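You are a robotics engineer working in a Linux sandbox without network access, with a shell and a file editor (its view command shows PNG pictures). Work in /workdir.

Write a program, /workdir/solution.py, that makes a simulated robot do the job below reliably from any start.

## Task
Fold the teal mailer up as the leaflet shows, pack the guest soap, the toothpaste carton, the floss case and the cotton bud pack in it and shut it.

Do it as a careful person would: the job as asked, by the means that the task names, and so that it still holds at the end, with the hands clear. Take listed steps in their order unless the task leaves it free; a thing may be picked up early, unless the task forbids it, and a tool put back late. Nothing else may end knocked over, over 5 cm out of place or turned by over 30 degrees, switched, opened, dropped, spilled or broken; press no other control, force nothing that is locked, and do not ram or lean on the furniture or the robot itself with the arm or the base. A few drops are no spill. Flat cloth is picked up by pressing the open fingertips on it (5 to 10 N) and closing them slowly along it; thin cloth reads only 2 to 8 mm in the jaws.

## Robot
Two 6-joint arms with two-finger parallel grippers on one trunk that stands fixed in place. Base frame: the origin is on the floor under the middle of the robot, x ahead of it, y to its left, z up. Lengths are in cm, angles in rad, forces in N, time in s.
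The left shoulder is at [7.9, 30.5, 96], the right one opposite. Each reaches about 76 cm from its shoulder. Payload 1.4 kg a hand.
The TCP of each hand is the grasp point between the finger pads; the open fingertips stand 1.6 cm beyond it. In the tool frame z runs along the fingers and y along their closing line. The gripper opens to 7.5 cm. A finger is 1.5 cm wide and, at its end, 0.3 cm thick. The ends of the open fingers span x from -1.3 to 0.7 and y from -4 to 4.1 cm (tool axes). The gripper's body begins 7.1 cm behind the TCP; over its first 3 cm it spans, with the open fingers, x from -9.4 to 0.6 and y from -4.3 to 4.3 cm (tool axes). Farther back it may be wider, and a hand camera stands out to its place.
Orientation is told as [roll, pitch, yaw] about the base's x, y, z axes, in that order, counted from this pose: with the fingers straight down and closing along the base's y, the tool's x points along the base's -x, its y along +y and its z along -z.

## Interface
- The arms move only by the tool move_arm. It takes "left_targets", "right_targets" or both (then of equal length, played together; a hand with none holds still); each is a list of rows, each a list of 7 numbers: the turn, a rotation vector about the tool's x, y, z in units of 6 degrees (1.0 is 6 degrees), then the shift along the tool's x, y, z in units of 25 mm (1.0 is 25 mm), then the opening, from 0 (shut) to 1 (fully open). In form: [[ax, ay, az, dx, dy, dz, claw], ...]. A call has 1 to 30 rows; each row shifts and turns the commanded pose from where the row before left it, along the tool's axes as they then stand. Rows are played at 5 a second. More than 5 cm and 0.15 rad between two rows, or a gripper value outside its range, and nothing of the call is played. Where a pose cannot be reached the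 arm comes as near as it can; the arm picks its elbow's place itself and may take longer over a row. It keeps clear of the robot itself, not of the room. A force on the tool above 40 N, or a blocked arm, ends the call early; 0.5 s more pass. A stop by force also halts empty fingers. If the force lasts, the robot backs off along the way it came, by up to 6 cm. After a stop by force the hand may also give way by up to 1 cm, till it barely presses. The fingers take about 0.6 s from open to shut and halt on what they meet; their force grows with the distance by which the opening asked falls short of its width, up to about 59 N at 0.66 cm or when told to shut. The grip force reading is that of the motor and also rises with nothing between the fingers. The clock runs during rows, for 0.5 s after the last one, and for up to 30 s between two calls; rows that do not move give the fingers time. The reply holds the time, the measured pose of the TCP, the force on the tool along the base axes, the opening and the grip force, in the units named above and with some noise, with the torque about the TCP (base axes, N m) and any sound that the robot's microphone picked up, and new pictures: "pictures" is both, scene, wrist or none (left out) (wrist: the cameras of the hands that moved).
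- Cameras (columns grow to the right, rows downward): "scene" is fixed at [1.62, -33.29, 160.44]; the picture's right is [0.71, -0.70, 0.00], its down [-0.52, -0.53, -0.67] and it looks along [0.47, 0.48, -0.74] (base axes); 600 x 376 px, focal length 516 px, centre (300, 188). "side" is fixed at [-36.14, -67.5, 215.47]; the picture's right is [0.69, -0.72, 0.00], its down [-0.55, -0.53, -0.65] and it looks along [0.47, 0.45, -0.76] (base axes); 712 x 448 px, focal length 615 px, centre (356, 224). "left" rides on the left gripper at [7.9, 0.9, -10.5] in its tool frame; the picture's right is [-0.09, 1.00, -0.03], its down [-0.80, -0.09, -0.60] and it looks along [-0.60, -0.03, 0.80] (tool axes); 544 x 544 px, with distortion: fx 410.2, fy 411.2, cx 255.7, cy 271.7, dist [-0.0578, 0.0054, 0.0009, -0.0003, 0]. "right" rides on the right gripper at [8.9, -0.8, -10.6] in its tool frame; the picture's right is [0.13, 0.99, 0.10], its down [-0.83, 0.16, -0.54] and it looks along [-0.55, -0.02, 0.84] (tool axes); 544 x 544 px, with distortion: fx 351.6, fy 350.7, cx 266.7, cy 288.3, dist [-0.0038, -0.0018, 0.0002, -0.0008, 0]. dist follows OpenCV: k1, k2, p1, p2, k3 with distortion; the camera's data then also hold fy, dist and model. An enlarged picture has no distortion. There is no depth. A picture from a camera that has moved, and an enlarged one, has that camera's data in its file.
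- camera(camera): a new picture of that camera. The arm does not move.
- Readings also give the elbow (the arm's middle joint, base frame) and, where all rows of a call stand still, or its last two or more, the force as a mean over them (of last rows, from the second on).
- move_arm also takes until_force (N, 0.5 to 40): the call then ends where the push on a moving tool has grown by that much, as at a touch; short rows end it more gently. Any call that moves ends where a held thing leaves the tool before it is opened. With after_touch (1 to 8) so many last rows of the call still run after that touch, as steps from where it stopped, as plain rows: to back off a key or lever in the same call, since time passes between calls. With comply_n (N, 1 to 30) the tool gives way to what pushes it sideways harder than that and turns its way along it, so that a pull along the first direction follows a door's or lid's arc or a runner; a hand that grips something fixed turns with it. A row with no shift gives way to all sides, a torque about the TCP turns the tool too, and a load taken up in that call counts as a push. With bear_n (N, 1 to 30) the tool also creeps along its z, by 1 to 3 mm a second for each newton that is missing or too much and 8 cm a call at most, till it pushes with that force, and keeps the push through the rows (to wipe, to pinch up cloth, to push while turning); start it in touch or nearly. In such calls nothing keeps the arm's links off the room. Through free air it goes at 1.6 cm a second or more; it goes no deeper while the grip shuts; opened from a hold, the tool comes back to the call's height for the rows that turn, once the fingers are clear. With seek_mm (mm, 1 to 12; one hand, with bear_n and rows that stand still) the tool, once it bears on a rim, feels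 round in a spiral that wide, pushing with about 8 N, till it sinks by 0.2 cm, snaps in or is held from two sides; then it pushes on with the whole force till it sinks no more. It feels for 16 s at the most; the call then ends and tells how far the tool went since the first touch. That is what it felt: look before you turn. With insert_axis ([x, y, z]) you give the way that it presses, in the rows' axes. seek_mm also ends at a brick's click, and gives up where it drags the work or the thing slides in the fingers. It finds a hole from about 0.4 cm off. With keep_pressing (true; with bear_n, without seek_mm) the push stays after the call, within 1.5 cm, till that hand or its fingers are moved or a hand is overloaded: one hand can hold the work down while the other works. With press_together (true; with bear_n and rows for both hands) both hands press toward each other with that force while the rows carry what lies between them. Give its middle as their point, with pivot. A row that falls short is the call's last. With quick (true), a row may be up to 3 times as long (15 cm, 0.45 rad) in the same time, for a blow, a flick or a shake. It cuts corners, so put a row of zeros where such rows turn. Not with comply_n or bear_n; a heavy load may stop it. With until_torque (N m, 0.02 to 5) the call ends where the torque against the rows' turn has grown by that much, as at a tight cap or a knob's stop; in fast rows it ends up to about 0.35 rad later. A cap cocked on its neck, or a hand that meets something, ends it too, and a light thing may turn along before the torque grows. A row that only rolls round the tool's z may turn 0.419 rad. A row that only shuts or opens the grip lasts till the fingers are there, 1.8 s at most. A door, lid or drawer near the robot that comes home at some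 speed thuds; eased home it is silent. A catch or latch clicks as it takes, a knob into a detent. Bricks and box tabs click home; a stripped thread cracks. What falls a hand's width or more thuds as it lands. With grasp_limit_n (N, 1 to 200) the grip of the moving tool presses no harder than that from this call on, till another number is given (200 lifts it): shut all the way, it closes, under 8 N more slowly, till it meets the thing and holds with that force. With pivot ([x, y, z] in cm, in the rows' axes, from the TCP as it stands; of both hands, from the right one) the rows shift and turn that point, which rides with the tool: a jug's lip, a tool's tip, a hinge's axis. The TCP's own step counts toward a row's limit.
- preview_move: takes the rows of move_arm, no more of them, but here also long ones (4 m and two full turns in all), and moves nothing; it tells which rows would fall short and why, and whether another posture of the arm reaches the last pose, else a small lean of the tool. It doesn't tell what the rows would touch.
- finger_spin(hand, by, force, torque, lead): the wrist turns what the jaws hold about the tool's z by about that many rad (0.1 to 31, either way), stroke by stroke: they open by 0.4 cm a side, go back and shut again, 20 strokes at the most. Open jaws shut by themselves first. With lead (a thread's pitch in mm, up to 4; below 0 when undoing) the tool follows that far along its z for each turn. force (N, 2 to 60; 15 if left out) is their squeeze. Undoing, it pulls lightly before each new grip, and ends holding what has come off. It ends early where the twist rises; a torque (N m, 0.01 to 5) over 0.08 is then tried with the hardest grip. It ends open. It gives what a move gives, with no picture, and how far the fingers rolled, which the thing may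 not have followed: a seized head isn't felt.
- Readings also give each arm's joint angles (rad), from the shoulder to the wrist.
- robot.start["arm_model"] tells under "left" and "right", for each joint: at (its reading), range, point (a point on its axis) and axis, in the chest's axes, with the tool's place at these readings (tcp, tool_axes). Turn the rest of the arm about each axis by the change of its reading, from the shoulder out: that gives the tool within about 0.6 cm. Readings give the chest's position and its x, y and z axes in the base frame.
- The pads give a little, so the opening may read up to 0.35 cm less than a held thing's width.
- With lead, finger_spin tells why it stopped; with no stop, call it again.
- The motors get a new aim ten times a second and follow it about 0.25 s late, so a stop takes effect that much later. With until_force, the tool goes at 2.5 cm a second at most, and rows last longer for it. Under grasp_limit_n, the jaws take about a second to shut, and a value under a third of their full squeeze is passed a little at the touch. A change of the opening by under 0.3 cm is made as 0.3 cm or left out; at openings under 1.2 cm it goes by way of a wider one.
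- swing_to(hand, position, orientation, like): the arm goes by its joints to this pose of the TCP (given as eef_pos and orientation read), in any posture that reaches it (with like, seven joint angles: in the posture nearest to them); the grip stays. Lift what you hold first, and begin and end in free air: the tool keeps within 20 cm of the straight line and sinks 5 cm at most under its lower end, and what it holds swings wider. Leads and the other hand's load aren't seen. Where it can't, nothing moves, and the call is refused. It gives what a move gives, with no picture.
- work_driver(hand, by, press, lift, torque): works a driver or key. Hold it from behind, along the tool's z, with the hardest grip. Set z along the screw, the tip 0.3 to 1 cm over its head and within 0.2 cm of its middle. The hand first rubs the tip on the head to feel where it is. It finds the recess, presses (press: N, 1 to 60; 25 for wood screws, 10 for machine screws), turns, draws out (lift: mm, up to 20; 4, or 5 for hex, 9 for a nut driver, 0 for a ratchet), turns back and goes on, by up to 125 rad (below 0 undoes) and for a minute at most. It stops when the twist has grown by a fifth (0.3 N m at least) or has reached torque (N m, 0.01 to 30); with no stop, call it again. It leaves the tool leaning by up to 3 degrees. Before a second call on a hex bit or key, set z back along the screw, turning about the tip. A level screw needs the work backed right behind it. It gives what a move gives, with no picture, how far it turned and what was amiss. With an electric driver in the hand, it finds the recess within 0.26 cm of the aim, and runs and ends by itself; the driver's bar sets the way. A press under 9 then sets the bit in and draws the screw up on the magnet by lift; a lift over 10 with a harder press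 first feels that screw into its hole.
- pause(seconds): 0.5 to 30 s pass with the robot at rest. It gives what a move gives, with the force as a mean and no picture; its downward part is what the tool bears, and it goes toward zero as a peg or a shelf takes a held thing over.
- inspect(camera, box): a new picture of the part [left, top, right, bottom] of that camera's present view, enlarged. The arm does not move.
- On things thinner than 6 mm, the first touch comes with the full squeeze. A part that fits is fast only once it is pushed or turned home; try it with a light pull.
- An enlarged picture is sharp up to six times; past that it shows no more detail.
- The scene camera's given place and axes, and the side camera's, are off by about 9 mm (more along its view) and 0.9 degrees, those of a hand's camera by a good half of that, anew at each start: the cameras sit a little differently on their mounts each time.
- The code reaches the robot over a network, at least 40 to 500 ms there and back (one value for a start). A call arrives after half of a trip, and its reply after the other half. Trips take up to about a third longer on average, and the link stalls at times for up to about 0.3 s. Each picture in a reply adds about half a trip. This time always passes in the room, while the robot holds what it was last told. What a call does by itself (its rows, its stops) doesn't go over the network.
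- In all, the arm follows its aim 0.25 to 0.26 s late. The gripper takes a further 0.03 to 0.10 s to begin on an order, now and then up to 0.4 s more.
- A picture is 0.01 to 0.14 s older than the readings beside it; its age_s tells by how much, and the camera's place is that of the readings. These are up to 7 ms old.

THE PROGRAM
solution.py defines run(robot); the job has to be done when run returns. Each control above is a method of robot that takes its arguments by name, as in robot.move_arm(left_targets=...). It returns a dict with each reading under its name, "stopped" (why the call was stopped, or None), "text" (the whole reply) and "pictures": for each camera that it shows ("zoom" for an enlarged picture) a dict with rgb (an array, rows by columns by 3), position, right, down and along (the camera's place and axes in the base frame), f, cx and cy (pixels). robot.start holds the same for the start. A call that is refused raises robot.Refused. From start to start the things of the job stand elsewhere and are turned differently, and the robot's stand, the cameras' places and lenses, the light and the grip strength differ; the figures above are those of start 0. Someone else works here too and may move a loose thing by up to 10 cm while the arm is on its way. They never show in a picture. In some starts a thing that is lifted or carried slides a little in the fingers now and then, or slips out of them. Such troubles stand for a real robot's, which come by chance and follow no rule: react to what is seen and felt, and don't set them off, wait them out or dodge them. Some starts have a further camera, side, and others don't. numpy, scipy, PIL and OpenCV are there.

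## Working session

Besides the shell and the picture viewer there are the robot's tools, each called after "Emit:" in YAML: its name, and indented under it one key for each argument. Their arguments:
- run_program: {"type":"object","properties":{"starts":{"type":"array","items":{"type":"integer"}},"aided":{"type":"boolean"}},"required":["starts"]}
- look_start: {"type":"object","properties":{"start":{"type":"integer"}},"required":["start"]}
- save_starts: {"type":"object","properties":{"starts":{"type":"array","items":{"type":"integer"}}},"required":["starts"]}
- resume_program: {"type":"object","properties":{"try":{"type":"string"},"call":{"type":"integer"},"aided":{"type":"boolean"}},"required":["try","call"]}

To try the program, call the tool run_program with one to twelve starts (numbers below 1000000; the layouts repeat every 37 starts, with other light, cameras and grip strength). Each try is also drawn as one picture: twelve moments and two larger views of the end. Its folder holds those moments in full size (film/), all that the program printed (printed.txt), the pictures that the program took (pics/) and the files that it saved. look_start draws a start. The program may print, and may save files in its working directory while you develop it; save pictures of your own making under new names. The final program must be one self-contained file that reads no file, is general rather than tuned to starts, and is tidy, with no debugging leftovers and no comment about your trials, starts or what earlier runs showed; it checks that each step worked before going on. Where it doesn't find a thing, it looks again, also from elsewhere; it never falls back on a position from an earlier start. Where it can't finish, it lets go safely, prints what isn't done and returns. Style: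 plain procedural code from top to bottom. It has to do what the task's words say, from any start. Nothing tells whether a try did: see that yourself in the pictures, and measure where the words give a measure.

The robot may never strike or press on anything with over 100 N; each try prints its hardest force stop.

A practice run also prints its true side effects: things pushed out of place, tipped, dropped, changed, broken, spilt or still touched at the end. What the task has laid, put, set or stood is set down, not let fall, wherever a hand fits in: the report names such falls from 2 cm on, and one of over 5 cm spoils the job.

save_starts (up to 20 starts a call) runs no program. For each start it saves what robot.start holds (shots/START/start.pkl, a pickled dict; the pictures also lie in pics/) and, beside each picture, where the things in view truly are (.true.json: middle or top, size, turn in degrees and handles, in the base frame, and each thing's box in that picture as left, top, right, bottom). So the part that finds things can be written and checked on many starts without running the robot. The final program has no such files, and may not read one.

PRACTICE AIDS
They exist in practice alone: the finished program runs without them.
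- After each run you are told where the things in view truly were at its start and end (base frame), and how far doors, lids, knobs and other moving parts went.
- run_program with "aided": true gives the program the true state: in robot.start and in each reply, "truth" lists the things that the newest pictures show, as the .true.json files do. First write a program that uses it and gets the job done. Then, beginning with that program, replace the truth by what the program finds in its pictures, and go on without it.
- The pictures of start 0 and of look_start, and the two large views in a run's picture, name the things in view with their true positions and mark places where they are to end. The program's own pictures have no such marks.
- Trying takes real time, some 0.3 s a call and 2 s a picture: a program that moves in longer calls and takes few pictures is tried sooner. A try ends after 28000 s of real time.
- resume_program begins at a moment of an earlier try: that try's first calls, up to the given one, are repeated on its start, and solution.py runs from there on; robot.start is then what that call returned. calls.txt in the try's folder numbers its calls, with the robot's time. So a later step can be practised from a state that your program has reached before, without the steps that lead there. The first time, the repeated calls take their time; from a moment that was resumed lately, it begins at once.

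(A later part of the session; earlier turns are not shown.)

```bash
cd /workdir && cat mk.py; ls runs/102_start80; cat src/10_geom.py src/20_arm.py src/30_move.py src/40_see.py src/50_model.py
```

```text
#!/usr/bin/env python3
"""mk.py [-r run tag] [-s stop] [-x extra.py]: build a dev solution.py;  mk.py final"""
import sys,glob,pickle,base64,argparse
p=argparse.ArgumentParser(); p.add_argument('final',nargs='?'); p.add_argument('-r',nargs=2); p.add_argument('-s'); p.add_argument('-x'); a=p.parse_args()
src=''.join(open(f).read() for f in sorted(glob.glob('/workdir/src/[0-8]*.py')))
if not a.final:
    res=None
    if a.r:
        d=glob.glob(f'/workdir/runs/{a.r[0]}*')[0]; snaps=pickle.load(open(d+'/snaps.pkl','rb')); tag=next(k for k in snaps if a.r[1] in k)
        n,b=snaps[tag]; res=(n,base64.b64encode(b).decode(),tag); print('resume',d.split('/')[-1],n,tag)
    src+=open('/workdir/src/90_dev.py').read()+f'RESUME = {res!r}\nSTOP = {a.s!r}\n'+(open('/workdir/dev/'+a.x).read() if a.x else '')
compile(src,'solution.py','exec'); open('/workdir/solution.py','w').write(src)
calls.txt
film
film.png
log.pkl
log.txt
pics
printed.txt
snaps.pkl
solution.py
import math
import re
from contextlib import suppress
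from functools import partial
from itertools import product
from types import SimpleNamespace

import cv2
import numpy as np
from scipy.ndimage import map_coordinates
from scipy.optimize import least_squares
from scipy.spatial.transform import Rotation

HANDS = ("left", "right")
UP = np.array([0.0, 0.0, 1.0])
S = SimpleNamespace()  # all that the program knows about the robot and the job


class Failed(Exception):
    """A step could not be done."""


# ---------------------------------------------------------------- geometry

def unit(v):
    v = np.asarray(v, float)
    return v / (np.linalg.norm(v) + 1e-12)


def cross(a, b):
    return np.array([a[1] * b[2] - a[2] * b[1], a[2] * b[0] - a[0] * b[2], a[0] * b[1] - a[1] * b[0]])


def rot(v):
    """Rotation matrix of a rotation vector."""
    a = math.sqrt(v[0] * v[0] + v[1] * v[1] + v[2] * v[2])
    if a < 1e-12:
        return np.eye(3)
    x, y, z, c, s = v[0] / a, v[1] / a, v[2] / a, math.cos(a), math.sin(a)
    t = 1 - c
    return np.array([[c + x * x * t, x * y * t - z * s, x * z * t + y * s],
                     [x * y * t + z * s, c + y * y * t, y * z * t - x * s],
                     [x * z * t - y * s, y * z * t + x * s, c + z * z * t]])


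def turn(axis, degrees):
    return rot(unit(axis) * math.radians(degrees))


def rotvec(R):
    v = np.array([R[2, 1] - R[1, 2], R[0, 2] - R[2, 0], R[1, 0] - R[0, 1]]) / 2
    s, c = math.sqrt(v @ v), (R[0, 0] + R[1, 1] + R[2, 2] - 1) / 2
    if c < -0.9:
        return Rotation.from_matrix(R).as_rotvec()
    return v * (math.atan2(s, c) / s) if s > 1e-9 else v


def pose(R=None, p=(0, 0, 0)):
    T = np.eye(4)
    if R is not None:
        T[:3, :3] = R
    T[:3, 3] = p
    return T


def inv(T):
    return pose(T[:3, :3].T, -T[:3, :3].T @ T[:3, 3])


def apply(T, X):
    return np.asarray(X, float) @ T[:3, :3].T + T[:3, 3]


def nudge(x):
    """Pose of a shift x[:3] and a rotation vector x[3:]."""
    return pose(rot(x[3:6]), x[:3])


def offset(T):
    return np.concatenate([T[:3, 3], rotvec(T[:3, :3])])


def shifted(T, d):
    return pose(T[:3, :3], T[:3, 3] + np.asarray(d, float))


def blend(A, B, t):
    return pose(A[:3, :3] @ rot(t * rotvec(A[:3, :3].T @ B[:3, :3])), A[:3, 3] + t * (B[:3, 3] - A[:3, 3]))


def upright(x, y, z, yaw):
    return pose(turn(UP, yaw), (x, y, z))


def yaw_of(T):
    return math.degrees(math.atan2(T[1, 0], T[0, 0]))


def wrap(degrees):
    return (degrees + 180) % 360 - 180


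def heading(degrees):
    return np.array([math.cos(math.radians(degrees)), math.sin(math.radians(degrees)), 0.0])


def bearing_of(v):
    return math.degrees(math.atan2(v[1], v[0]))


def orthonormal(R):
    u, _, vt = np.linalg.svd(R)
    return u @ vt


# ---------------------------------------------------------------- arm model

JOINTS = [0, 1, 3, 4, 5, 6]
TOOL_DOWN = np.diag([-1.0, 1.0, -1.0])
TIP = np.array([-0.08, 0.0, 1.6])  # middle of the shut fingers' end, tool frame
STIFFNESS = np.array([80.0, 80.0, 80.0, 10.0, 10.0, 10.0])  # of the joints, N m a radian
LINK_MASSES = (1.5, 1.0, 0.45, 0.4, 0.7)
# Errors of an arm: its mount (6), its joints' zeros (6), their sag under load (4), its camera's seat (6).
ERROR_MEAN = np.r_[np.zeros(12), np.radians([0.04, 0.04, 0.2, 0.1]), np.zeros(6)]
ERROR_SPREAD = np.r_[1.5, 1.0, 1.0, np.radians([0.5, 0.6, 0.3, 0.7, 0.8, 0.8, 3.5, 2.0, 2.5, 0.04, 0.06, 0.15, 0.2]),
                     0.4, 0.4, 0.8, np.radians([0.4, 0.4, 0.4])]


def new_arm(start, hand):
    model = start["arm_model"][hand]
    chest = pose(orthonormal(np.array(start["chest axes"]).T), start["chest position"])
    arm = SimpleNamespace(
        at=np.array(model["at"])[JOINTS], limits=np.array(model["range"])[JOINTS],
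        points=apply(chest, np.array(model["point"])[JOINTS]),
        axes=np.array([unit(chest[:3, :3] @ a) for a in np.array(model["axis"])[JOINTS]]),
        tool=chest @ pose(orthonormal(np.array(model["tool_axes"]).T), model["tcp"]),
        error=ERROR_MEAN.copy(), aim=read_pose(start, hand), grip=min(1.0, start[hand + "_gripper_width"] / 7.5),
        side=1 if hand == "left" else -1, views=[], tips=None, lens=None, seat=None)
    arm.aim_joints = np.array(start[hand + "_joint angles"])[JOINTS]
    return arm


def read_pose(reply, hand):
    return pose(Rotation.from_euler("xyz", reply[hand + "_orientation"]).as_matrix() @ TOOL_DOWN, reply[hand + "_eef_pos"])


def chain(arm, q):
    """Tool pose, joint axes and joint places at the joint angles q."""
    R, p, axes, points = np.eye(3), np.zeros(3), [], []
    for axis, point, angle in zip(arm.axes, arm.points, q - arm.at):
        axes.append(R @ axis)
        points.append(R @ point + p)
        R = R @ rot(axis * angle)
        p = points[-1] - R @ point
    return pose(R, p) @ arm.tool, np.array(axes), np.array(points)


def gravity_load(arm, q):
    T, axes, points = chain(arm, q)
    centres = [(points[1] + points[2]) / 2, (points[2] + points[3]) / 2, points[4], points[5], apply(T, (-4.4, 0, -9))]
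    load = np.zeros(4)
    for j in range(1, 5):
        lever = sum(m * (c - points[j]) for m, c in zip(LINK_MASSES[j - 1:], centres[j - 1:]))
        load[j - 1] = 0.0981 * (axes[j][1] * lever[0] - axes[j][0] * lever[1])
    return load


def mount(arm, error):
    return pose(p=arm.points[0]) @ nudge(error[:6]) @ pose(p=-arm.points[0])


def joint_slip(error, load):
    return error[6:12] + np.r_[0, error[12:16] * load, 0]


def true_pose(arm, q, error=None, load=None):
    """Where the tool really is when the motors read q."""
    error = arm.error if error is None else error
    load = gravity_load(arm, q) if load is None else load
    return mount(arm, error) @ chain(arm, q + joint_slip(error, load))[0]


def solve_chain(arm, target, q, rounds=40):
    """Joint angles for a tool pose of the ideal arm, and what is left of the distance."""
    weight, miss = np.array([1, 1, 1, 20, 20, 20.0]), 1e9
    for _ in range(rounds):
        T, axes, points = chain(arm, q)
        e = np.concatenate([target[:3, 3] - T[:3, 3], rotvec(target[:3, :3] @ T[:3, :3].T)]) * weight
        before, miss = miss, math.sqrt(e @ e)
        if miss < 2e-3 or abs(before - miss) < 1e-4:
            break
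        J = np.vstack([np.cross(axes, T[:3, 3] - points).T, axes.T]) * weight[:, None]
        step = np.linalg.solve(J.T @ J + 0.3 * np.eye(6), J.T @ e)
        q = np.clip(q + step * min(1, 0.4 / (np.abs(step).max() + 1e-9)), arm.limits[:, 0] - 0.15, arm.limits[:, 1] + 0.15)
    return q, miss


def solve(arm, target, q):
    """Motor angles that bring the tool truly to the target, and their room to the joints' ends (below 0: out of reach)."""
    real, miss = solve_chain(arm, inv(mount(arm, arm.error)) @ target, q + arm.error[6:12])
    q = real - joint_slip(arm.error, gravity_load(arm, real))
    room = min((q - arm.limits[:, 0]).min(), (arm.limits[:, 1] - q).min(), q[2] - 0.42)
    return q, room if miss < 0.02 else min(room, 0) - miss


def bearing_on(hand, target, force, point=TIP):
    """The pose to aim at so that a point of the tool, held up at the target, pushes with a force."""
    arm = S.arm[hand]
    q = solve(arm, target, arm.aim_joints)[0]
    T, axes, points = chain(arm, q)
    return true_pose(arm, q + np.cross(axes, apply(T, point) - points) @ np.asarray(force, float) / 100 / STIFFNESS)


def motor_angles(hand):
    """The joints' readings, sharpened by the steadier reading of the tool's pose."""
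    return solve_chain(S.arm[hand], read_pose(S.reply, hand), np.array(S.reply[hand + "_joint angles"])[JOINTS])[0]


def where(hand):
    return true_pose(S.arm[hand], motor_angles(hand))


def aimed(hand):
    return true_pose(S.arm[hand], S.arm[hand].aim_joints)


def width(hand):
    return S.reply[hand + "_gripper_width"]


# ---------------------------------------------------------------- motion

def call(name, **arguments):
    reply = getattr(S.robot, name)(**arguments)
    if "left_eef_pos" in reply:
        S.reply, S.balls = reply, {}
    S.clicks += str(reply.get("heard")).count("click")
    return reply


def aim_at(hand, q):
    """Note where a hand is now aimed, and give the step to there in the units of a row."""
    arm = S.arm[hand]
    step = offset(inv(arm.aim) @ chain(arm, q)[0])
    arm.aim, arm.aim_joints = chain(arm, q)[0], q
    return [*map(float, step[3:] / math.radians(6)), *map(float, step[:3] / 2.5)]


def play(tracks, **options):
    """Play lists of (motor angles, opening), one for each moving hand."""
    while any(tracks.values()):
        count, rows = min(30, max(len(track) for track in tracks.values())), {}
        whole = {hand: [(arm.aim_joints, arm.grip)] + tracks.get(hand, []) for hand, arm in S.arm.items()}
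        for hand in tracks:
            part = (whole[hand] + whole[hand][-1:] * count)[1:count + 1]
            rows[hand + "_targets"] = [aim_at(hand, q) + [float(grip)] for q, grip in part]
            S.arm[hand].grip = part[-1][1]
        reply = call("move_arm", pictures="none", **rows, **options)
        trouble = reply["stopped"] or next((str(reply[key]) for key in reply if "reach" in key), None)
        if not trouble:
            tracks = {hand: track[count:] for hand, track in tracks.items()}
            continue
        row = re.search(r"row (\d+)", trouble)
        done, S.adrift = int(row[1]) if row else count, set(HANDS)
        for hand, track in whole.items():
            aim_at(hand, motor_angles(hand) if reply["stopped"] else track[:done][-1][0])
        if S.held or "left the tool" not in trouble:
            raise Failed("a move was cut short: " + trouble)
        # A panel that slides out from between the fingers stops the call, too; the move goes on.
        rest = {hand: track[done + 1:] or track[-1:] for hand, track in whole.items()}
        tracks = {hand: [(q, track[0][1]) for q in joint_track(S.arm[hand], S.arm[hand].aim_joints, track[0][0], 1.0)] + track[1:]
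                  for hand, track in rest.items()}


def steps_between(A, B, pace):
    d = offset(inv(A) @ B)
    return max(1, math.ceil(max(np.linalg.norm(d[:3]) / pace, np.linalg.norm(d[3:]) / min(0.11, 0.09 * pace)) - 1e-6))


def follow(paths, pace=2.5, grips=None, rest=0, **options):
    """Move the hands through lists of true tool poses at pace cm a row. grips holds an opening, or one for each pose."""
    grips = grips or {}
    tracks = {hand: [] for hand in paths}
    last = {hand: (aimed(hand), S.arm[hand].aim_joints) for hand in paths}
    for k in range(max(len(path) for path in paths.values())):
        goals = {hand: path[min(k, len(path) - 1)] for hand, path in paths.items()}
        count = max(steps_between(last[hand][0], goal, pace) for hand, goal in goals.items())
        for hand, goal in goals.items():
            begin, q = last[hand]
            openings = np.atleast_1d(grips.get(hand, S.arm[hand].grip))
            for i in range(count):
                q, room = solve(S.arm[hand], blend(begin, goal, (i + 1) / count), q)
                if room < 0:
                    raise Failed(f"the {hand} hand cannot reach {np.round(goal[:3, 3], 1)}")
                tracks[hand].append((q, np.interp(k - 1 + (i + 1) / count, range(len(openings)), openings)))
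            last[hand] = goal, q
    play({hand: track + track[-1:] * rest for hand, track in tracks.items()}, **options)


def go(hand, *path, grip=None, **options):
    follow({hand: path}, grips=None if grip is None else {hand: grip}, **options)


def settle(hand, target, close=0.2, rounds=2):
    """Shift a hand's aim until its fingertips are where a pose has them."""
    for _ in range(rounds):
        miss = apply(target, TIP) - apply(where(hand), TIP)
        if np.linalg.norm(miss) > close:
            go(hand, shifted(aimed(hand), miss * min(0.9, 1.2 / np.linalg.norm(miss))), pace=0.6, rest=1)


def lead(hand, target, opening):
    """Bring the fingertips slowly to a pose under a load that is not known."""
    go(hand, aimed(hand), shifted(target, apply(aimed(hand), TIP) - apply(where(hand), TIP)), grip=(S.arm[hand].grip, opening), pace=0.5, rest=1)
    settle(hand, target)


def set_grip(hand, opening, **options):
    play({hand: [(S.arm[hand].aim_joints, opening)] * 2}, **options)


def joint_track(arm, begin, end, pace=3.0):
    """Motor angles on the straight way through joint space, in steps that a row can take."""
    count = 1
    while True:
        track = [begin + (end - begin) * i / count for i in range(count + 1)]
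        poses = [chain(arm, q)[0] for q in track]
        need = max(steps_between(a, b, pace) for a, b in zip(poses, poses[1:]))
        if need == 1:
            return track[1:]
        count = count * need if count == 1 else count + max(1, count // 6)


def swing(goals, grips=None, rest=0):
    """Move the hands through joint space to motor angles."""
    play({hand: [(q, (grips or {}).get(hand, S.arm[hand].grip))
                 for q in joint_track(S.arm[hand], S.arm[hand].aim_joints, goal) + [goal] * rest]
          for hand, goal in goals.items()})


def renew_aim(hand):
    """Tell the robot a hand's aim outright: rows are steps, and a move that was cut short leaves their sum in doubt."""
    arm = S.arm[hand]
    call("swing_to", hand=hand, position=arm.aim[:3, 3].tolist(), like=np.insert(arm.aim_joints, 2, 0).tolist(),
         orientation=Rotation.from_matrix(arm.aim[:3, :3] @ TOOL_DOWN).as_euler("xyz").tolist())
    S.adrift.discard(hand)


def posture(hand, target):
    """Motor angles for a true tool pose, found from a plain posture, and their room."""
    arm = S.arm[hand]
    bearing = math.atan2(target[1, 3] - arm.points[0][1], target[0, 3] - arm.points[0][0])
    roll = math.radians(wrap(math.degrees(math.atan2(-target[0, 1], target[1, 1]) - bearing)))
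    return solve(arm, target, np.array([-arm.side * bearing, 0.6, 1.5, 0.8, 1.57, arm.side * roll]))


def placed(R, place, point=TIP):
    return pose(R, np.asarray(place, float) - R @ point)


def tool(tip, facing, lean=0.0, toward=0.0, point=TIP):
    """Tool pose with a point of it at tip. Upright, its camera would look toward the heading facing;
    the fingers then lean by some degrees so that they point toward another heading."""
    return placed(turn(cross(heading(toward), UP), lean) @ turn(UP, facing) @ TOOL_DOWN, tip, point)


def from_shoulder(hand, place):
    """Level distance and bearing of a place from a hand's shoulder."""
    way = place - S.arm[hand].points[0]
    return math.hypot(way[0], way[1]), bearing_of(way)


# ---------------------------------------------------------------- cameras

def camera_pose(picture):
    return pose(orthonormal(np.array([picture["right"], picture["down"], picture["along"]]).T), picture["position"])


def project(lens, camera, X):
    c = (np.asarray(X, float) - camera[:3, 3]) @ camera[:3, :3]
    z = np.maximum(c[..., 2], 0.5)
    x, y = c[..., 0] / z, c[..., 1] / z
    if lens.get("dist") is not None:
        k1, k2, p1, p2, k3 = lens["dist"]
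        r2 = np.minimum(x * x + y * y, 2.0)
        d = 1 + r2 * (k1 + r2 * (k2 + r2 * k3))
        x, y = x * d + 2 * p1 * x * y + p2 * (r2 + 2 * x * x), y * d + p1 * (r2 + 2 * y * y) + 2 * p2 * x * y
    return np.stack([lens["f"] * x + lens["cx"] - 0.5, lens.get("fy", lens["f"]) * y + lens["cy"] - 0.5], -1)


def hand_hulls(opening):
    """Corner points of the convex pieces of a gripper, in its tool frame."""
    cuts = [(1.6, -0.7, 0.22), (-1.0, -3.1, 0.65), (-3.5, -5.5, 1.55), (-5.3, -9.4, 2.3), (-6.6, -9.4, 2.3)]
    hulls = [[(x, s * (opening / 2 + y), z) for z, back, thick in pair for x in (back, 0.6) for y in (0, thick)]
             for s in (1, -1) for pair in zip(cuts, cuts[1:])]
    hulls.append([(x, y, z) for x in (-9.4, 0.7) for y in (-4.4, 4.4) for z in (-6.2, -9.5)])
    return [np.array(hull, float) for hull in hulls]


def cover(lens, camera, hulls, grow):
    """Mask of what some convex pieces cover in a picture."""
    mask = np.zeros(lens["rgb"].shape[:2], np.uint8)
    for hull in hulls:
        if ((hull - camera[:3, 3]) @ camera[:3, 2]).max() > 1:
            cv2.fillConvexPoly(mask, cv2.convexHull(np.clip(project(lens, camera, hull), -9999, 9999).astype(np.int32)), 1)
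    return cv2.dilate(mask, np.ones((2 * grow + 1, 2 * grow + 1), np.uint8)) > 0


def smooth(rgb, sigma):
    return cv2.GaussianBlur(rgb.astype(np.float32), (0, 0), sigma)


def teal_mask(rgb):
    r, g, b = cv2.split(smooth(rgb, 1.0))
    return (g - r > 0.17 * (g + r) + 2) & (b < 1.35 * g) & (b > 0.6 * g)


def sample(image, uv, outside=0.0):
    return map_coordinates(image, [uv[..., 1], uv[..., 0]], order=1, cval=outside, prefilter=False)


def find_steps(image, uv, normals, reach):
    """Places near uv where the image falls most steeply along the normals, and by how much."""
    t = np.arange(-reach - 1, reach + 1.01, 0.5)
    values = sample(image, uv[:, None] + t[None, :, None] * normals[:, None], np.nan)
    fall, t = np.nan_to_num(values[:, :-4] - values[:, 4:]), t[2:-2]
    best = np.argmax(fall * (1 - 0.3 * (t / reach) ** 2), 1)
    i, k = np.clip(best, 1, len(t) - 2), np.arange(len(uv))
    a, b, c = fall[k, i - 1], fall[k, i], fall[k, i + 1]
    shift = t[i] + 0.25 * np.clip((a - c) / np.minimum(a - 2 * b + c, -1e-6), -2, 2)
    return uv + shift[:, None] * normals, np.where(best == i, b, 0)


def edge_normals(lens, camera, X, along, outward):
    uv = project(lens, camera, X)
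    tangent = project(lens, camera, X + 0.05 * along) - uv
    normals = np.c_[tangent[:, 1], -tangent[:, 0]] / (np.linalg.norm(tangent, axis=1)[:, None] + 1e-9)
    return uv, normals * np.sign(np.sum(normals * (project(lens, camera, X + 0.05 * outward) - uv), 1))[:, None]


def hidden(mask, uv):
    return sample(mask.astype(np.float32), uv, 1.0) > 0.01


# ---------------------------------------------------------------- the mailer
# Its frame lies in the middle of the floor panel: x to its right, y to its back, z up.

HALF = 0.15  # half the board's thickness


def mirrored(points):
    return points + [(-x, y) for x, y in points[::-1]]


def cut_panels():
    """For each panel: its parent, a point of its crease, the way it extends from there, and its outline when flat."""
    panels = {
        "floor": (None, (0, 0), (0, 1), mirrored([(10.33, -5.9), (10.33, 5.9)])),
        "front": ("floor", (0, -5.9), (0, -1), mirrored([(0.55, -11.05), (0.95, -11.45), (1.1, -12.0), (10.12, -12.0), (10.12, -5.9)])),
        "back": ("floor", (0, 5.9), (0, 1), mirrored([(10.12, 5.9), (10.12, 12.0)])),
        "lid": ("back", (0, 12.0), (0, 1), mirrored([(9.34, 12.0), (9.34, 23.53)])),
        "flap": ("lid", (0, 23.45), (0, 1), mirrored([(8.82, 23.45), (8.82, 26.8), (8.65, 27.64), (8.18, 28.36), (7.46, 28.83), (6.62, 29.0)]))}
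    ear = [(9.98, 6.23), (15.17, 6.23), (15.59, 6.64), (15.59, 10.24), (13.1, 11.62), (9.98, 11.85)]
    wing = [(9.2, 12.28), (9.95, 12.38), (11.0, 12.86), (12.0, 13.68), (12.85, 14.65), (13.7, 15.85), (14.49, 17.17), (14.49, 21.0), (9.2, 22.9)]
    for side, s in (("right ", 1), ("left ", -1)):
        for name, parent, crease, outline in (
                ("front ear", "front", 9.98, [(x, -y) for x, y in ear]), ("back ear", "back", 9.98, ear),
                ("outer", "floor", 10.33, [(10.33, -6.04), (16.58, -6.04), (16.58, 6.04), (10.33, 6.04)]),
                ("rim", side + "outer", 16.42, [(16.42, -5.66), (17.1, -5.64), (17.1, 5.64), (16.42, 5.66)]),
                ("inner", side + "rim", 17.1, [(17.1, -5.64), (23.16, -5.34), (23.16, 5.34), (17.1, 5.64)]),
                ("wing", "lid", 9.2, wing)):
            panels[side + name] = (parent, (s * crease, 0), (s, 0), [(s * x, y) for x, y in outline])
    return {name: SimpleNamespace(parent=parent, crease=np.array([*crease, 0.0]), way=np.array([*way, 0.0]), outline=np.array(outline, float))
            for name, (parent, crease, way, outline) in panels.items()}


PANELS = cut_panels()


def panel_poses(box, angles):
    """For each panel, the pose that takes its flat coordinates to the base frame."""
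    poses = {}
    for name, panel in PANELS.items():
        R = turn(cross(panel.way, UP), angles.get(name, 0.0))
        poses[name] = poses[panel.parent] @ pose(R, panel.crease - R @ panel.crease) if panel.parent else box
    return poses


def border(outline, gap=0.5):
    """Points along an outline, with the outward direction at each."""
    sign = np.sign(np.sum(outline[:, 0] * np.roll(outline[:, 1], -1) - outline[:, 1] * np.roll(outline[:, 0], -1)))
    points, normals = [], []
    for a, b in zip(outline, np.roll(outline, -1, 0)):
        count = max(1, int(np.linalg.norm(b - a) / gap))
        points += [(*(a + (i + 0.5) / count * (b - a)), 0.0) for i in range(count)]
        normals += [sign * unit([b[1] - a[1], a[0] - b[0], 0])] * count
    return np.array(points), np.array(normals)


def within(outline, point):
    return cv2.pointPolygonTest(outline.astype(np.float32), (float(point[0]), float(point[1])), False) >= 0


def is_tab(point):
    return abs(point[0]) > 23 and abs(abs(point[1]) - 3.1) < 1.4


def blank_border():
    points, normals = map(np.concatenate, zip(*[border(panel.outline) for panel in PANELS.values()]))
    free = np.array([not any(within(panel.outline, p) for panel in PANELS.values()) for p in points + 0.6 * normals])
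    tab = np.array([is_tab(p) for p in points])
    return points[free & ~tab] + HALF * UP, normals[free & ~tab]


BLANK, BLANK_OUT = blank_border()
```

```bash
cd /workdir && cat src/55_room.py src/60_calib.py src/62_views.py
```

```text
# ---------------------------------------------------------------- keeping clear

FINGER_CUTS = [(1.6, -0.7, 0.22), (-1.0, -3.1, 0.65), (-3.5, -5.5, 1.55), (-5.3, -9.4, 2.3)]  # z, back edge, thickness
BODY_BALLS = np.array([(x, y, -8.0, 1.5) for x in (-8.1, -4.4, -0.7) for y in (-3.1, 0, 3.1)] + [(-4.4, 0, z, 3.1) for z in (-11, -14, -17)]
                      + [(x, 0, -12.6, 0.8) for x in (0, 2, 4, 6)] + [(9.0, 0, -11.8, 2.0)])
WRIST_BALLS = np.array([(3.5, 0, 0, 3.2), (7.0, 0, 0, 3.5), (6.5, 0, -2.5, 2.9), (0.5, 1.2, -5.5, 3.6), (0.5, -1.2, -5.5, 3.6)])
ROOMY = (3, 3, 2, 0, 2)  # gaps that a hand in free air keeps


def finger_balls():
    z = np.array([1.45, 0.7, -0.2, -1.2, -2.4, -3.7, -5.2])
    back, thick = (np.interp(-z, [-cut[0] for cut in FINGER_CUTS], [cut[i] for cut in FINGER_CUTS]) for i in (1, 2))
    return np.array([(x, t / 2, h, t / 2) for h, b, t in zip(z, back, thick)
                     for x in np.linspace(b + t / 2, 0.55 - t / 2, 2 + int(-b / 2))])


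FINGER_BALLS = finger_balls()


def arm_balls(hand, q, opening, ideal=False):
    """Balls (x, y, z, radius) that fill an arm; those of the fingers come first."""
    arm = S.arm[hand]
    error = 0 * arm.error if ideal else arm.error
    T, axes, points = chain(arm, q + error[6:12])
    finger = FINGER_BALLS + (0, 3.75 * opening, 0, 0)
    gripper = np.vstack([finger, finger * (1, -1, 1, 1), BODY_BALLS])
    wrist, out = apply(T, (-4.4, 0, -16.6)), axes[4] * arm.side
    down = unit(wrist - points[3] - out * (out @ (wrist - points[3])))
    bend = points[2] + turn(axes[2], -32) @ (0.38 * (points[3] - points[2]))  # of the forearm
    links = [(*(a + t * (b - a)), radius) for a, b, radius in ((points[3], bend, 3.8), (bend, points[2], 5.0), (points[2], points[1], 3.8))
             for t in np.linspace(0, 1, 6)]
    balls = np.vstack([np.c_[apply(T, gripper[:, :3]), gripper[:, 3]],
                       np.c_[WRIST_BALLS[:, :3] @ np.array([out, cross(down, out), down]) + wrist, WRIST_BALLS[:, 3]], links])
    balls[:, :3] = apply(mount(arm, error), balls[:, :3])
    return balls


def panel_gaps(balls, poses):
    """For each panel, how far the nearest of some balls is from it."""
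    gaps = {}
    for name, T in poses.items():
        p, outline = (balls[:, :3] - T[:3, 3]) @ T[:3, :3], PANELS[name].outline
        beside = np.maximum(0, np.maximum(outline.min(0) - p[:, :2], p[:, :2] - outline.max(0)))
        gaps[name] = (np.sqrt((beside ** 2).sum(1) + p[:, 2] ** 2) - balls[:, 3]).min() - HALF
    return gaps


def ball_gap(a, b):
    return (np.linalg.norm(a[:, None, :3] - b[None, :, :3], axis=2) - a[:, None, 3] - b[None, :, 3]).min()


def other(hand):
    return HANDS[hand == "left"]


def standing_balls(hand):
    """The balls of an arm where it is, and where it is aimed."""
    if hand not in S.balls:
        S.balls[hand] = np.vstack([arm_balls(hand, q, S.arm[hand].grip) for q in (motor_angles(hand), S.arm[hand].aim_joints)])
    return S.balls[hand]


def body_gap(hand, q, opening):
    """How far the robot takes an arm to be from the plate that the arms stand on, and from the arms' feet."""
    x, y, z, radius = arm_balls(hand, q, opening, ideal=True)[:-6].T
    plate = np.array([x - 16.4, np.abs(y) - 43, z - 85.8])
    foot = np.sqrt((x - 6) ** 2 + (np.abs(y) - 30.5) ** 2 + np.maximum(z - 101, 0) ** 2) - 6.5
    return (np.minimum(np.linalg.norm(np.maximum(plate, 0), axis=0) + np.minimum(plate.max(0), 0), foot) - radius).min()


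def gaps(hand, q, opening):
    """How far an arm is from the mailer, the other arm, the things on the table, the leaflet and the robot's body."""
    balls = arm_balls(hand, q, opening)
    near = balls[:-6]
    return np.array([min(panel_gaps(near, panel_poses(S.box, S.angles)).values()),
                     ball_gap(balls, standing_balls(other(hand))),
                     (near[:, 2] - near[:, 3]).min() - S.table - 2.5,
                     (np.maximum(62 - near[:, 0], near[:, 2] - S.table - 34) - near[:, 3]).min(),
                     body_gap(hand, q, opening)])


def free_way(hand, begin, end, opening, need):
    count = 2 + int(np.abs((end - begin) * (45, 45, 35, 25, 20, 13)).max() / 2.5)
    return all((gaps(hand, begin + (end - begin) * t, opening) >= need).all()
               for t in sorted(np.linspace(0, 1, count + 1)[1:-1], key=lambda t: abs(t - 0.5)))


def is_plain(arm, q):
    """Whether the elbow is bent and the wrist well out from the shoulder, so that the robot keeps to this posture."""
    _, axes, points = chain(arm, q)
    return q[2] > 0.45 and (points[4] - points[0]) @ cross(axes[1], UP) > 16


def travel(hand, goal, grip=None, rest=0):
    """Move a hand to motor angles on a way that is clear of everything."""
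    arm, rng = S.arm[hand], np.random.default_rng(0)
    begin, opening = arm.aim_joints, arm.grip if grip is None else grip
    wide = max(opening, arm.grip)
    need = np.minimum((2, 4, 2, 2, 2.5), np.minimum(gaps(hand, begin, wide), gaps(hand, goal, wide)) - 0.3)
    ways = [[goal]]
    for spread in np.repeat([0.15, 0.3, 0.5], [60, 150, 150]):
        lifted = [np.clip(q + rng.normal((-0.4 * spread, -spread, 0, 0, 0, 0), spread), *(arm.limits + (0.05, -0.05)).T) for q in (begin, goal)]
        ways += [[(lifted[0] + lifted[1]) / 2, goal], lifted + [goal]]
    for way in ways:
        if all(is_plain(arm, q) and (gaps(hand, q, wide) >= need).all() for q in way[:-1]) and all(
                free_way(hand, a, b, wide, need) for a, b in zip([begin] + way, way)):
            track = [q for a, b in zip([begin] + way, way) for q in joint_track(arm, a, b)] + [goal] * rest
            play({hand: [(q, opening) for q in track]})
            return
    raise Failed(f"there is no clear way for the {hand} arm")


def fits(hand, target, opening=1.0, need=(-9, 3.0, -9, -99, 1.2)):
    """Whether an arm reaches a pose and keeps some gaps there."""
    q, room = posture(hand, target)
    return room > 0.04 and (gaps(hand, q, opening) >= need).all()


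def reach(hand, target, grip=None, back=5.0):
    """Bring a hand to a pose; it comes the last centimetres along its fingers."""
    before = target @ pose(p=(0, 0, -back))
    if not fits(hand, before, S.arm[hand].grip if grip is None else grip, (-0.5, 0.5, -9, -99, 0)):
        raise Failed(f"the {hand} hand cannot get to {np.round(target[:3, 3], 1)}")
    travel(hand, posture(hand, before)[0], grip, rest=2 * (back == 0))
    if back:
        go(hand, target, pace=1.5)


def withdraw(hand, back=5.0, grip=None):
    """Draw a hand back along its fingers, as far as the arm allows."""
    arm, T = S.arm[hand], where(hand)
    while back > 0 and solve(arm, T @ pose(p=(0, 0, -back)), arm.aim_joints)[1] < 0:
        back -= 1
    go(hand, T @ pose(p=(0, 0, -max(back, 0))), pace=1.5, grip=grip)


def let_go(hand, opening=0.4, back=6.0):
    go(hand, where(hand))
    set_grip(hand, opening, grasp_limit_n=200)
    withdraw(hand, back)


def park_joints(hand):
    side = S.arm[hand].side
    return posture(hand, tool((13, 50 * side, 93), 75 * side))[0]


def park(*hands):
    """Take the hands out of the way; one that holds the mailer down goes last."""
    for hand in sorted(hands, key=is_pinning):
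        if is_pinning(hand):
            unpin()
        if np.abs(park_joints(hand) - S.arm[hand].aim_joints).max() > 0.1:
            travel(hand, park_joints(hand))
        if hand in S.adrift:
            renew_aim(hand)


# ---------------------------------------------------------------- the flat blank as a calibration target

ROUGH_HEIGHT = 74.0


def shift_scores(image, inside, outside, shifts):
    return (sample(image, inside[None] + shifts[:, None]) - sample(image, outside[None] + shifts[:, None])).sum(1)


def fit_blank(picture, camera, blocked, search):
    """Pose of a camera in the flat blank's frame, refined from a guess that may be some pixels off, and its covariance."""
    r, g, _ = cv2.split(smooth(picture["rgb"], 0.7))
    teal, along = teal_mask(picture["rgb"]), np.cross(UP, BLANK_OUT)
    if (teal & ~blocked).sum() < 800:
        return None
    level = np.median((g - r)[teal])
    if search:
        vote = cv2.GaussianBlur(np.where(blocked, 0, np.where(teal, 1, -1)).astype(np.float32), (0, 0), 2)
        shifts = np.array([(a, b) for a in range(-search, search + 1, 4) for b in range(-search, search + 1, 4)])
        guesses = []
        for roll in (-6, -3, 0, 3, 6):
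            rolled = camera @ pose(turn(UP, roll))
            uv, n = edge_normals(picture, rolled, BLANK[::2], along[::2], BLANK_OUT[::2])
            scores = shift_scores(vote, uv - 7 * n, uv + 7 * n, shifts)
            du, dv = shifts[scores.argmax()] / picture["f"]
            guesses.append((scores.max(), rolled @ pose(rot([dv, -du, 0]))))
        camera = max(guesses, key=lambda guess: guess[0])[1]
    guess, prior = camera, np.diag([0.3] * 3 + [120.0] * 3)
    for reach in (16, 12, 8, 6, 4, 3, 3):
        uv, n = edge_normals(picture, camera, BLANK, along, BLANK_OUT)
        found, fall = find_steps(g - r, uv, n, reach)
        seen = ~hidden(blocked, found) & (apply(inv(camera), BLANK)[:, 2] > 3)
        k = seen & (fall > 0.2 * level)
        if k.sum() < 40:
            return None
        for _ in range(3):
            miss = np.sum((project(picture, camera, BLANK[k]) - found[k]) * n[k], 1)
            J = np.array([np.sum((project(picture, camera @ nudge(e), BLANK[k]) - found[k]) * n[k], 1) - miss
                          for e in np.eye(6) * 1e-4]).T / 1e-4
            weight = 1 / (1 + (5 * miss / reach) ** 2)
            information = J.T @ (J * weight[:, None]) + prior
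            camera = camera @ nudge(-np.linalg.solve(information, J.T @ (weight * miss) + prior @ offset(inv(guess) @ camera)))
    good = (np.abs(miss) < 0.8).sum()
    if good < 40 or good < 0.55 * seen.sum():
        return None
    return camera, 0.5 * np.linalg.inv(information), good


def top_view(picture, camera, image, height, corner, size, cell):
    """An image of a camera as it lies on a level plane; x runs along the rows, y along the columns."""
    x, y = np.meshgrid(corner[0] + cell * np.arange(size[0]), corner[1] + cell * np.arange(size[1]), indexing="ij")
    uv = project(picture, camera, np.stack([x, y, np.full_like(x, height)], -1)).astype(np.float32)
    return cv2.remap(image, uv[..., 0], uv[..., 1], cv2.INTER_LINEAR)


def search_blank(picture, camera, blocked):
    """Rough pose of the flat blank in a picture."""
    cell, corner, half, height = 0.6, np.array([-20.0, -85.0]), 56, S.table + HALF
    vote = top_view(picture, camera, np.float32(np.where(teal_mask(picture["rgb"]), 1, -0.6) * ~blocked), height, corner, (230, 284), cell)
    best = -np.inf, None
    for yaw in range(0, 360, 3):
        shape = np.zeros((2 * half + 1, 2 * half + 1), np.uint8)
        for panel in PANELS.values():
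            cv2.fillPoly(shape, [np.round((panel.outline @ turn(UP, yaw)[:2, :2].T)[:, ::-1] / cell + half).astype(np.int32)], 1)
        halo = cv2.dilate(shape, np.ones((9, 9), np.uint8))
        scores = cv2.matchTemplate(vote, 2.0 * shape.astype(np.float32) - halo, cv2.TM_CCORR)
        if scores.max() > best[0]:
            x, y = corner + cell * (np.array(np.unravel_index(scores.argmax(), scores.shape)) + half)
            best = scores.max(), upright(x, y, height, yaw)
    return best[1]


def finger_edges():
    """Points on the open fingertips' outline as the hand's camera sees it, with the edges' directions."""
    points, along, outward = [], [], []
    for s in (1, -1):
        corners = np.array([(0.55, s * 4.39, -1.0), (0.55, s * 3.97, 1.6), (0.55, s * 3.75, 1.6), (-0.7, s * 3.75, 1.6), (-3.1, s * 3.75, -1.0)])
        for a, b, out, places in zip(corners, corners[1:], ((0, s, 0), (1, 0, 1), (0, -s, 0), (0, -s, 0)),
                                     (np.linspace(0.3, 0.92, 8), np.linspace(0.25, 0.65, 5), np.linspace(0.25, 0.85, 5), np.linspace(0.1, 0.6, 4))):
            points += [a + t * (b - a) for t in places]
            along += [unit(b - a)] * len(places)
            outward += [unit(out)] * len(places)
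    return np.array(points), np.array(along), np.array(outward)


def find_fingertips(arm, pictures):
    """Match the open fingertips' outline, which stays dark in all of a hand's pictures."""
    gray = smooth(np.max([p["rgb"].max(2) for p in pictures], 0), 0.6)
    points, along, outward = finger_edges()
    uv, normals = edge_normals(pictures[0], arm.seat, points, along, outward)
    shifts = np.array([(a, b) for a in range(-45, 46) for b in range(-45, 46)], float)
    dark = -np.log(np.minimum(gray, 2.2 * np.median(sample(gray, uv + (0, 70) - 12 * normals))) + 5)
    found, fall = np.zeros_like(uv), np.zeros(len(uv))
    for finger in (points[:, 1] > 0, points[:, 1] < 0):
        u, n = uv[finger], normals[finger]
        shift = shifts[shift_scores(dark, u - 2 * n, u + 2 * n, shifts).argmax()]
        found[finger], fall[finger] = find_steps(-gray, u + shift, n, 3)
    arm.tips = points[fall > 4], found[fall > 4], normals[fall > 4]


def arm_misfit(arm, error, places):
    """How badly a set of errors explains what the hand's camera saw."""
    seat = arm.seat @ nudge(error[16:])
    misfit = [(error - ERROR_MEAN) / ERROR_SPREAD]
    for view in arm.views:
        predicted = inv(places[view.place]) @ true_pose(arm, view.joints, error, view.load) @ seat
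        misfit.append(view.weight @ offset(inv(view.camera) @ predicted))
    if arm.tips is not None:
        points, found, normals = arm.tips
        misfit.append(np.sum((project(arm.lens, seat, points) - found) * normals, 1))
    return np.concatenate(misfit)


def calibrate():
    """Fit both arms' errors, the table's height and each place at which the blank was seen."""
    count, size = len(S.places), len(ERROR_MEAN)
    before = np.array([(T[0, 3], T[1, 3], yaw_of(T)) for T in S.places])

    def unpack(x):
        return [upright(a, b, x[-1], yaw) for a, b, yaw in x[2 * size:-1].reshape(count, 3)]

    def misfit(x):
        places = unpack(x)
        return np.concatenate([arm_misfit(S.arm[hand], x[i * size:(i + 1) * size], places) for i, hand in enumerate(HANDS)]
                              + [(x[2 * size:-1] - before.ravel()) / 5, [(x[-1] - ROUGH_HEIGHT) / 1.0]])

    x = np.concatenate([S.arm[hand].error for hand in HANDS] + [before.ravel(), [S.places[-1][2, 3]]])
    scale = np.concatenate([ERROR_SPREAD, ERROR_SPREAD, np.ones(3 * count + 1)])
    for robust in (False, True):
        x = least_squares(misfit, x, x_scale=scale, loss="soft_l1" if robust else "linear", f_scale=2.0, max_nfev=5).x
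    for i, hand in enumerate(HANDS):
        S.arm[hand].error = x[i * size:(i + 1) * size]
    S.places = unpack(x)
    S.box, S.table = S.places[-1], x[-1] - HALF
    for fixed in S.fixed.values():
        if fixed.in_blank is not None:
            fixed.pose = S.places[fixed.place] @ fixed.in_blank


def hand_camera(hand):
    arm = S.arm[hand]
    return where(hand) @ arm.seat @ nudge(arm.error[16:])


def shoot(name):
    return call("camera", camera=name)["pictures"][name]


def view_blank(hand, search):
    """Take a picture of the flat blank with a hand's camera and keep what it tells of the arm."""
    arm, picture = S.arm[hand], shoot(hand)
    blocked = cover(picture, arm.seat, hand_hulls(width(hand)), 16)
    fit = fit_blank(picture, inv(S.places[-1]) @ hand_camera(hand), blocked, search)
    if fit is not None:
        joints = motor_angles(hand)
        covariance = fit[1] + np.diag([0.06 ** 2] * 3 + [math.radians(0.12) ** 2] * 3)
        arm.views.append(SimpleNamespace(camera=fit[0], weight=np.linalg.cholesky(np.linalg.inv(covariance)).T,
                                         joints=joints, load=gravity_load(arm, joints), place=len(S.places) - 1))
    return picture


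def vantage(hand, target, distance, facing=0.0, lean=None):
    """A tool pose from which the hand's camera has a place in the clear part of its picture."""
    radius, bearing = from_shoulder(hand, target)
    lean = np.interp(radius, (25, 70), (-10, 30)) if lean is None else lean
    R = tool(target, bearing + facing, lean, bearing)[:3, :3]
    return placed(R, target - distance * (R @ unit([-0.35, 0, 0.94])), S.arm[hand].seat[:3, 3])


def find_blank():
    """Find the flat blank from above the table's middle and in the fixed cameras."""
    for x, y in ((45, 8), (45, 28), (60, 15)):
        found = []
        for name in (*HANDS, *S.fixed):
            if name in HANDS:
                swing({name: posture(name, vantage(name, np.array([x, y * S.arm[name].side, S.table]), 48, lean=12))[0]}, {name: 1.0}, rest=2)
            picture, camera = shoot(name), camera_of(name)[1]
            blocked = robot_mask(name, picture, camera)
            guess = search_blank(picture, camera, blocked)
            fit = fit_blank(picture, inv(guess) @ camera, blocked, 12 * (name in HANDS))
            if fit is not None:
                found.append((fit[2] * (1 if name in HANDS else 2), guess))
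            if name in HANDS:
                swing({name: park_joints(name)})
        if found and max(count for count, _ in found) > 150:
            S.box = max(found, key=lambda f: f[0])[1]
            return
    raise Failed("the flat mailer is not to be seen")


def view_blank_fixed(name):
    """Learn from the flat blank how a fixed camera truly stands."""
    fixed, picture = S.fixed[name], shoot(name)
    fit = fit_blank(picture, inv(S.box) @ fixed.pose, robot_mask(name, picture, fixed.pose), 36)
    if fit is not None:
        fixed.pose = S.box @ fit[0]
        view = take_view(name, apply(S.box, (0, 6, 0)), 27)
        closer = fit_blank(view.lens, inv(S.box) @ view.camera, view.blocked > 0, 0)
        fixed.in_blank, fixed.place = fit[0] if closer is None else closer[0] @ inv(view.camera) @ fixed.pose, len(S.places) - 1


def viewing_postures(hand, count, rng):
    """Varied postures from which a hand's camera sees much of the blank."""
    arm, centre, candidates = S.arm[hand], apply(S.box, (0, 6, 0)), []
    bearing = from_shoulder(hand, centre)[1]
    border_points = apply(S.box, BLANK[::4])
    for _ in range(1500):
        R = tool((0, 0, 0), bearing + rng.uniform(-95, 95), rng.uniform(0, 50), bearing + rng.uniform(-110, 110))[:3, :3]
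        eye = centre + np.r_[rng.uniform(-9, 9, 2), 0] - rng.uniform(26, 46) * (R @ unit([-0.35, 0, 0.94]))
        T = pose(R, eye - R @ arm.seat[:3, 3])
        uv = project(arm.lens, T @ arm.seat, border_points)
        visible = np.mean((uv.min(1) > 10) & (uv[:, 0] < 534) & (uv[:, 1] < 290))
        if T[2, 3] > centre[2] + 11 and 22 < T[0, 3] < 50 and T[1, 3] * arm.side > -12 and visible > 0.5 and fits(hand, T, 1.0, ROOMY):
            candidates.append(posture(hand, T)[0])
            if len(candidates) >= 8 * count:
                break
    chosen = []
    while candidates and len(chosen) < count:
        known = chosen + [view.joints for view in arm.views] or [arm.aim_joints]
        chosen.append(candidates.pop(int(np.argmax([min(np.linalg.norm((q - k) * (2, 1, 1, 1, 1, 0.6)) for k in known) for q in candidates]))))
    ordered = [arm.aim_joints]
    while chosen:
        ordered.append(chosen.pop(int(np.argmin([np.abs(q - ordered[-1]).max() for q in chosen]))))
    return ordered[1:]


def survey(count):
    """Look at the flat blank from several postures of each arm, and calibrate the arms and cameras on it."""
    S.places.append(S.box)
    rng = np.random.default_rng(len(S.places))
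    for hand in HANDS:
        arm, pictures = S.arm[hand], []
        for q in viewing_postures(hand, count, rng):
            with suppress(Failed):
                travel(hand, q, 1.0, rest=2)
                pictures.append(view_blank(hand, 24 if arm.tips is not None else 72))
        if arm.tips is None and pictures:
            find_fingertips(arm, pictures)
        park(hand)
    for name in S.fixed:
        view_blank_fixed(name)
    calibrate()


def begin(robot):
    start = robot.start
    S.robot, S.reply, S.balls, S.adrift, S.held, S.pin, S.clicks = robot, start, {}, set(), None, None, 0
    S.arm = {hand: new_arm(start, hand) for hand in HANDS}
    for hand, arm in S.arm.items():
        arm.lens = start["pictures"][hand]
        arm.seat = inv(arm.aim) @ camera_pose(arm.lens)
    S.fixed = {name: SimpleNamespace(picture=picture, pose=camera_pose(picture), stated=camera_pose(picture), in_blank=None)
               for name, picture in start["pictures"].items() if name not in HANDS}
    S.places, S.table, S.table_tones, S.things, S.pushes, S.tried = [], ROUGH_HEIGHT, {}, {}, [], []
    S.box, S.angles, S.loose, S.latched = None, dict.fromkeys(PANELS, 0.0), set(), set()
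    swing({hand: park_joints(hand) for hand in HANDS}, dict.fromkeys(HANDS, 1.0))


# ---------------------------------------------------------------- views

def camera_of(name):
    """Lens and true pose of a camera."""
    return (S.arm[name].lens, hand_camera(name)) if name in HANDS else (S.fixed[name].picture, S.fixed[name].pose)


def usable_cameras():
    return [*HANDS, *[name for name, fixed in S.fixed.items() if fixed.in_blank is not None]]


def robot_mask(name, lens, camera):
    """Mask of what the arms hide from a camera."""
    mask = cover(lens, camera, [apply(where(hand), hull) for hand in HANDS for hull in hand_hulls(width(hand))], 7).astype(np.uint8)
    for hand in set(HANDS) - {name}:
        balls = arm_balls(hand, motor_angles(hand), 0)[2 * len(FINGER_BALLS):]
        for uv, depth, radius in zip(project(lens, camera, balls[:, :3]), apply(inv(camera), balls[:, :3])[:, 2], balls[:, 3]):
            if depth > radius + 2:
                cv2.circle(mask, (int(uv[0]), int(uv[1])), int(lens["f"] * (1.15 * radius + 0.3) / depth), 1, -1)
    return mask > 0


def make_view(name, picture, camera):
    """A picture with its camera's true pose, and its colours as they differ from the table's."""
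    r, g, b = cv2.split(smooth(picture["rgb"], 0.8) + 4)
    view = SimpleNamespace(name=name, lens=picture, camera=camera, blocked=robot_mask(name, picture, camera).astype(np.float32))
    colours = np.log(r / g), np.log(b / g), np.log(g)
    spots = np.array([(x, y, S.table) for x in range(35, 63) for y in range(-45, 46)], float)
    uv = project(picture, camera, spots[apply(inv(camera), spots)[:, 2] > 5])
    tones = np.array([sample(image, uv) for image in colours]).T[sample(view.blocked, uv, 1.0) == 0]
    tones, known = tones[(tones[:, 0] > -0.15) & (tones[:, 2] > 3.9)], S.table_tones.setdefault(name, [])
    if len(known) > 2:
        tones = tones[np.linalg.norm((tones - np.median(known, 0))[:, :2], axis=1) < 0.08]
    if len(tones) > 40:
        known.append(np.median(tones, 0))
    view.red, view.blue, view.light = (image - np.float32(level) for image, level in zip(colours, known[-1] if known else (0.04, -0.17, 4.8)))
    view.teal = np.clip(np.minimum((-view.red - 0.12) / 0.35, (0.62 - view.blue) / 0.2), 0, 1)
    return view


def take_view(name, centre=None, size=22.0):
    """A new view; that of a fixed camera is enlarged to some centimetres around a centre."""
    lens, camera = camera_of(name)
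    if name in HANDS or centre is None:
        return make_view(name, shoot(name), camera)
    full = np.array(lens["rgb"].shape[1::-1])
    half = np.minimum(lens["f"] * size / np.linalg.norm(centre - camera[:3, 3]) * np.array([1.2, 0.9]), full / 2)
    middle = np.clip(project(lens, camera, centre), half, full - half)
    picture = call("inspect", camera=name, box=[int(v) for v in (*(middle - half), *(middle + half))])["pictures"]["zoom"]
    return make_view(name, picture, camera @ inv(S.fixed[name].stated) @ camera_pose(picture))
```

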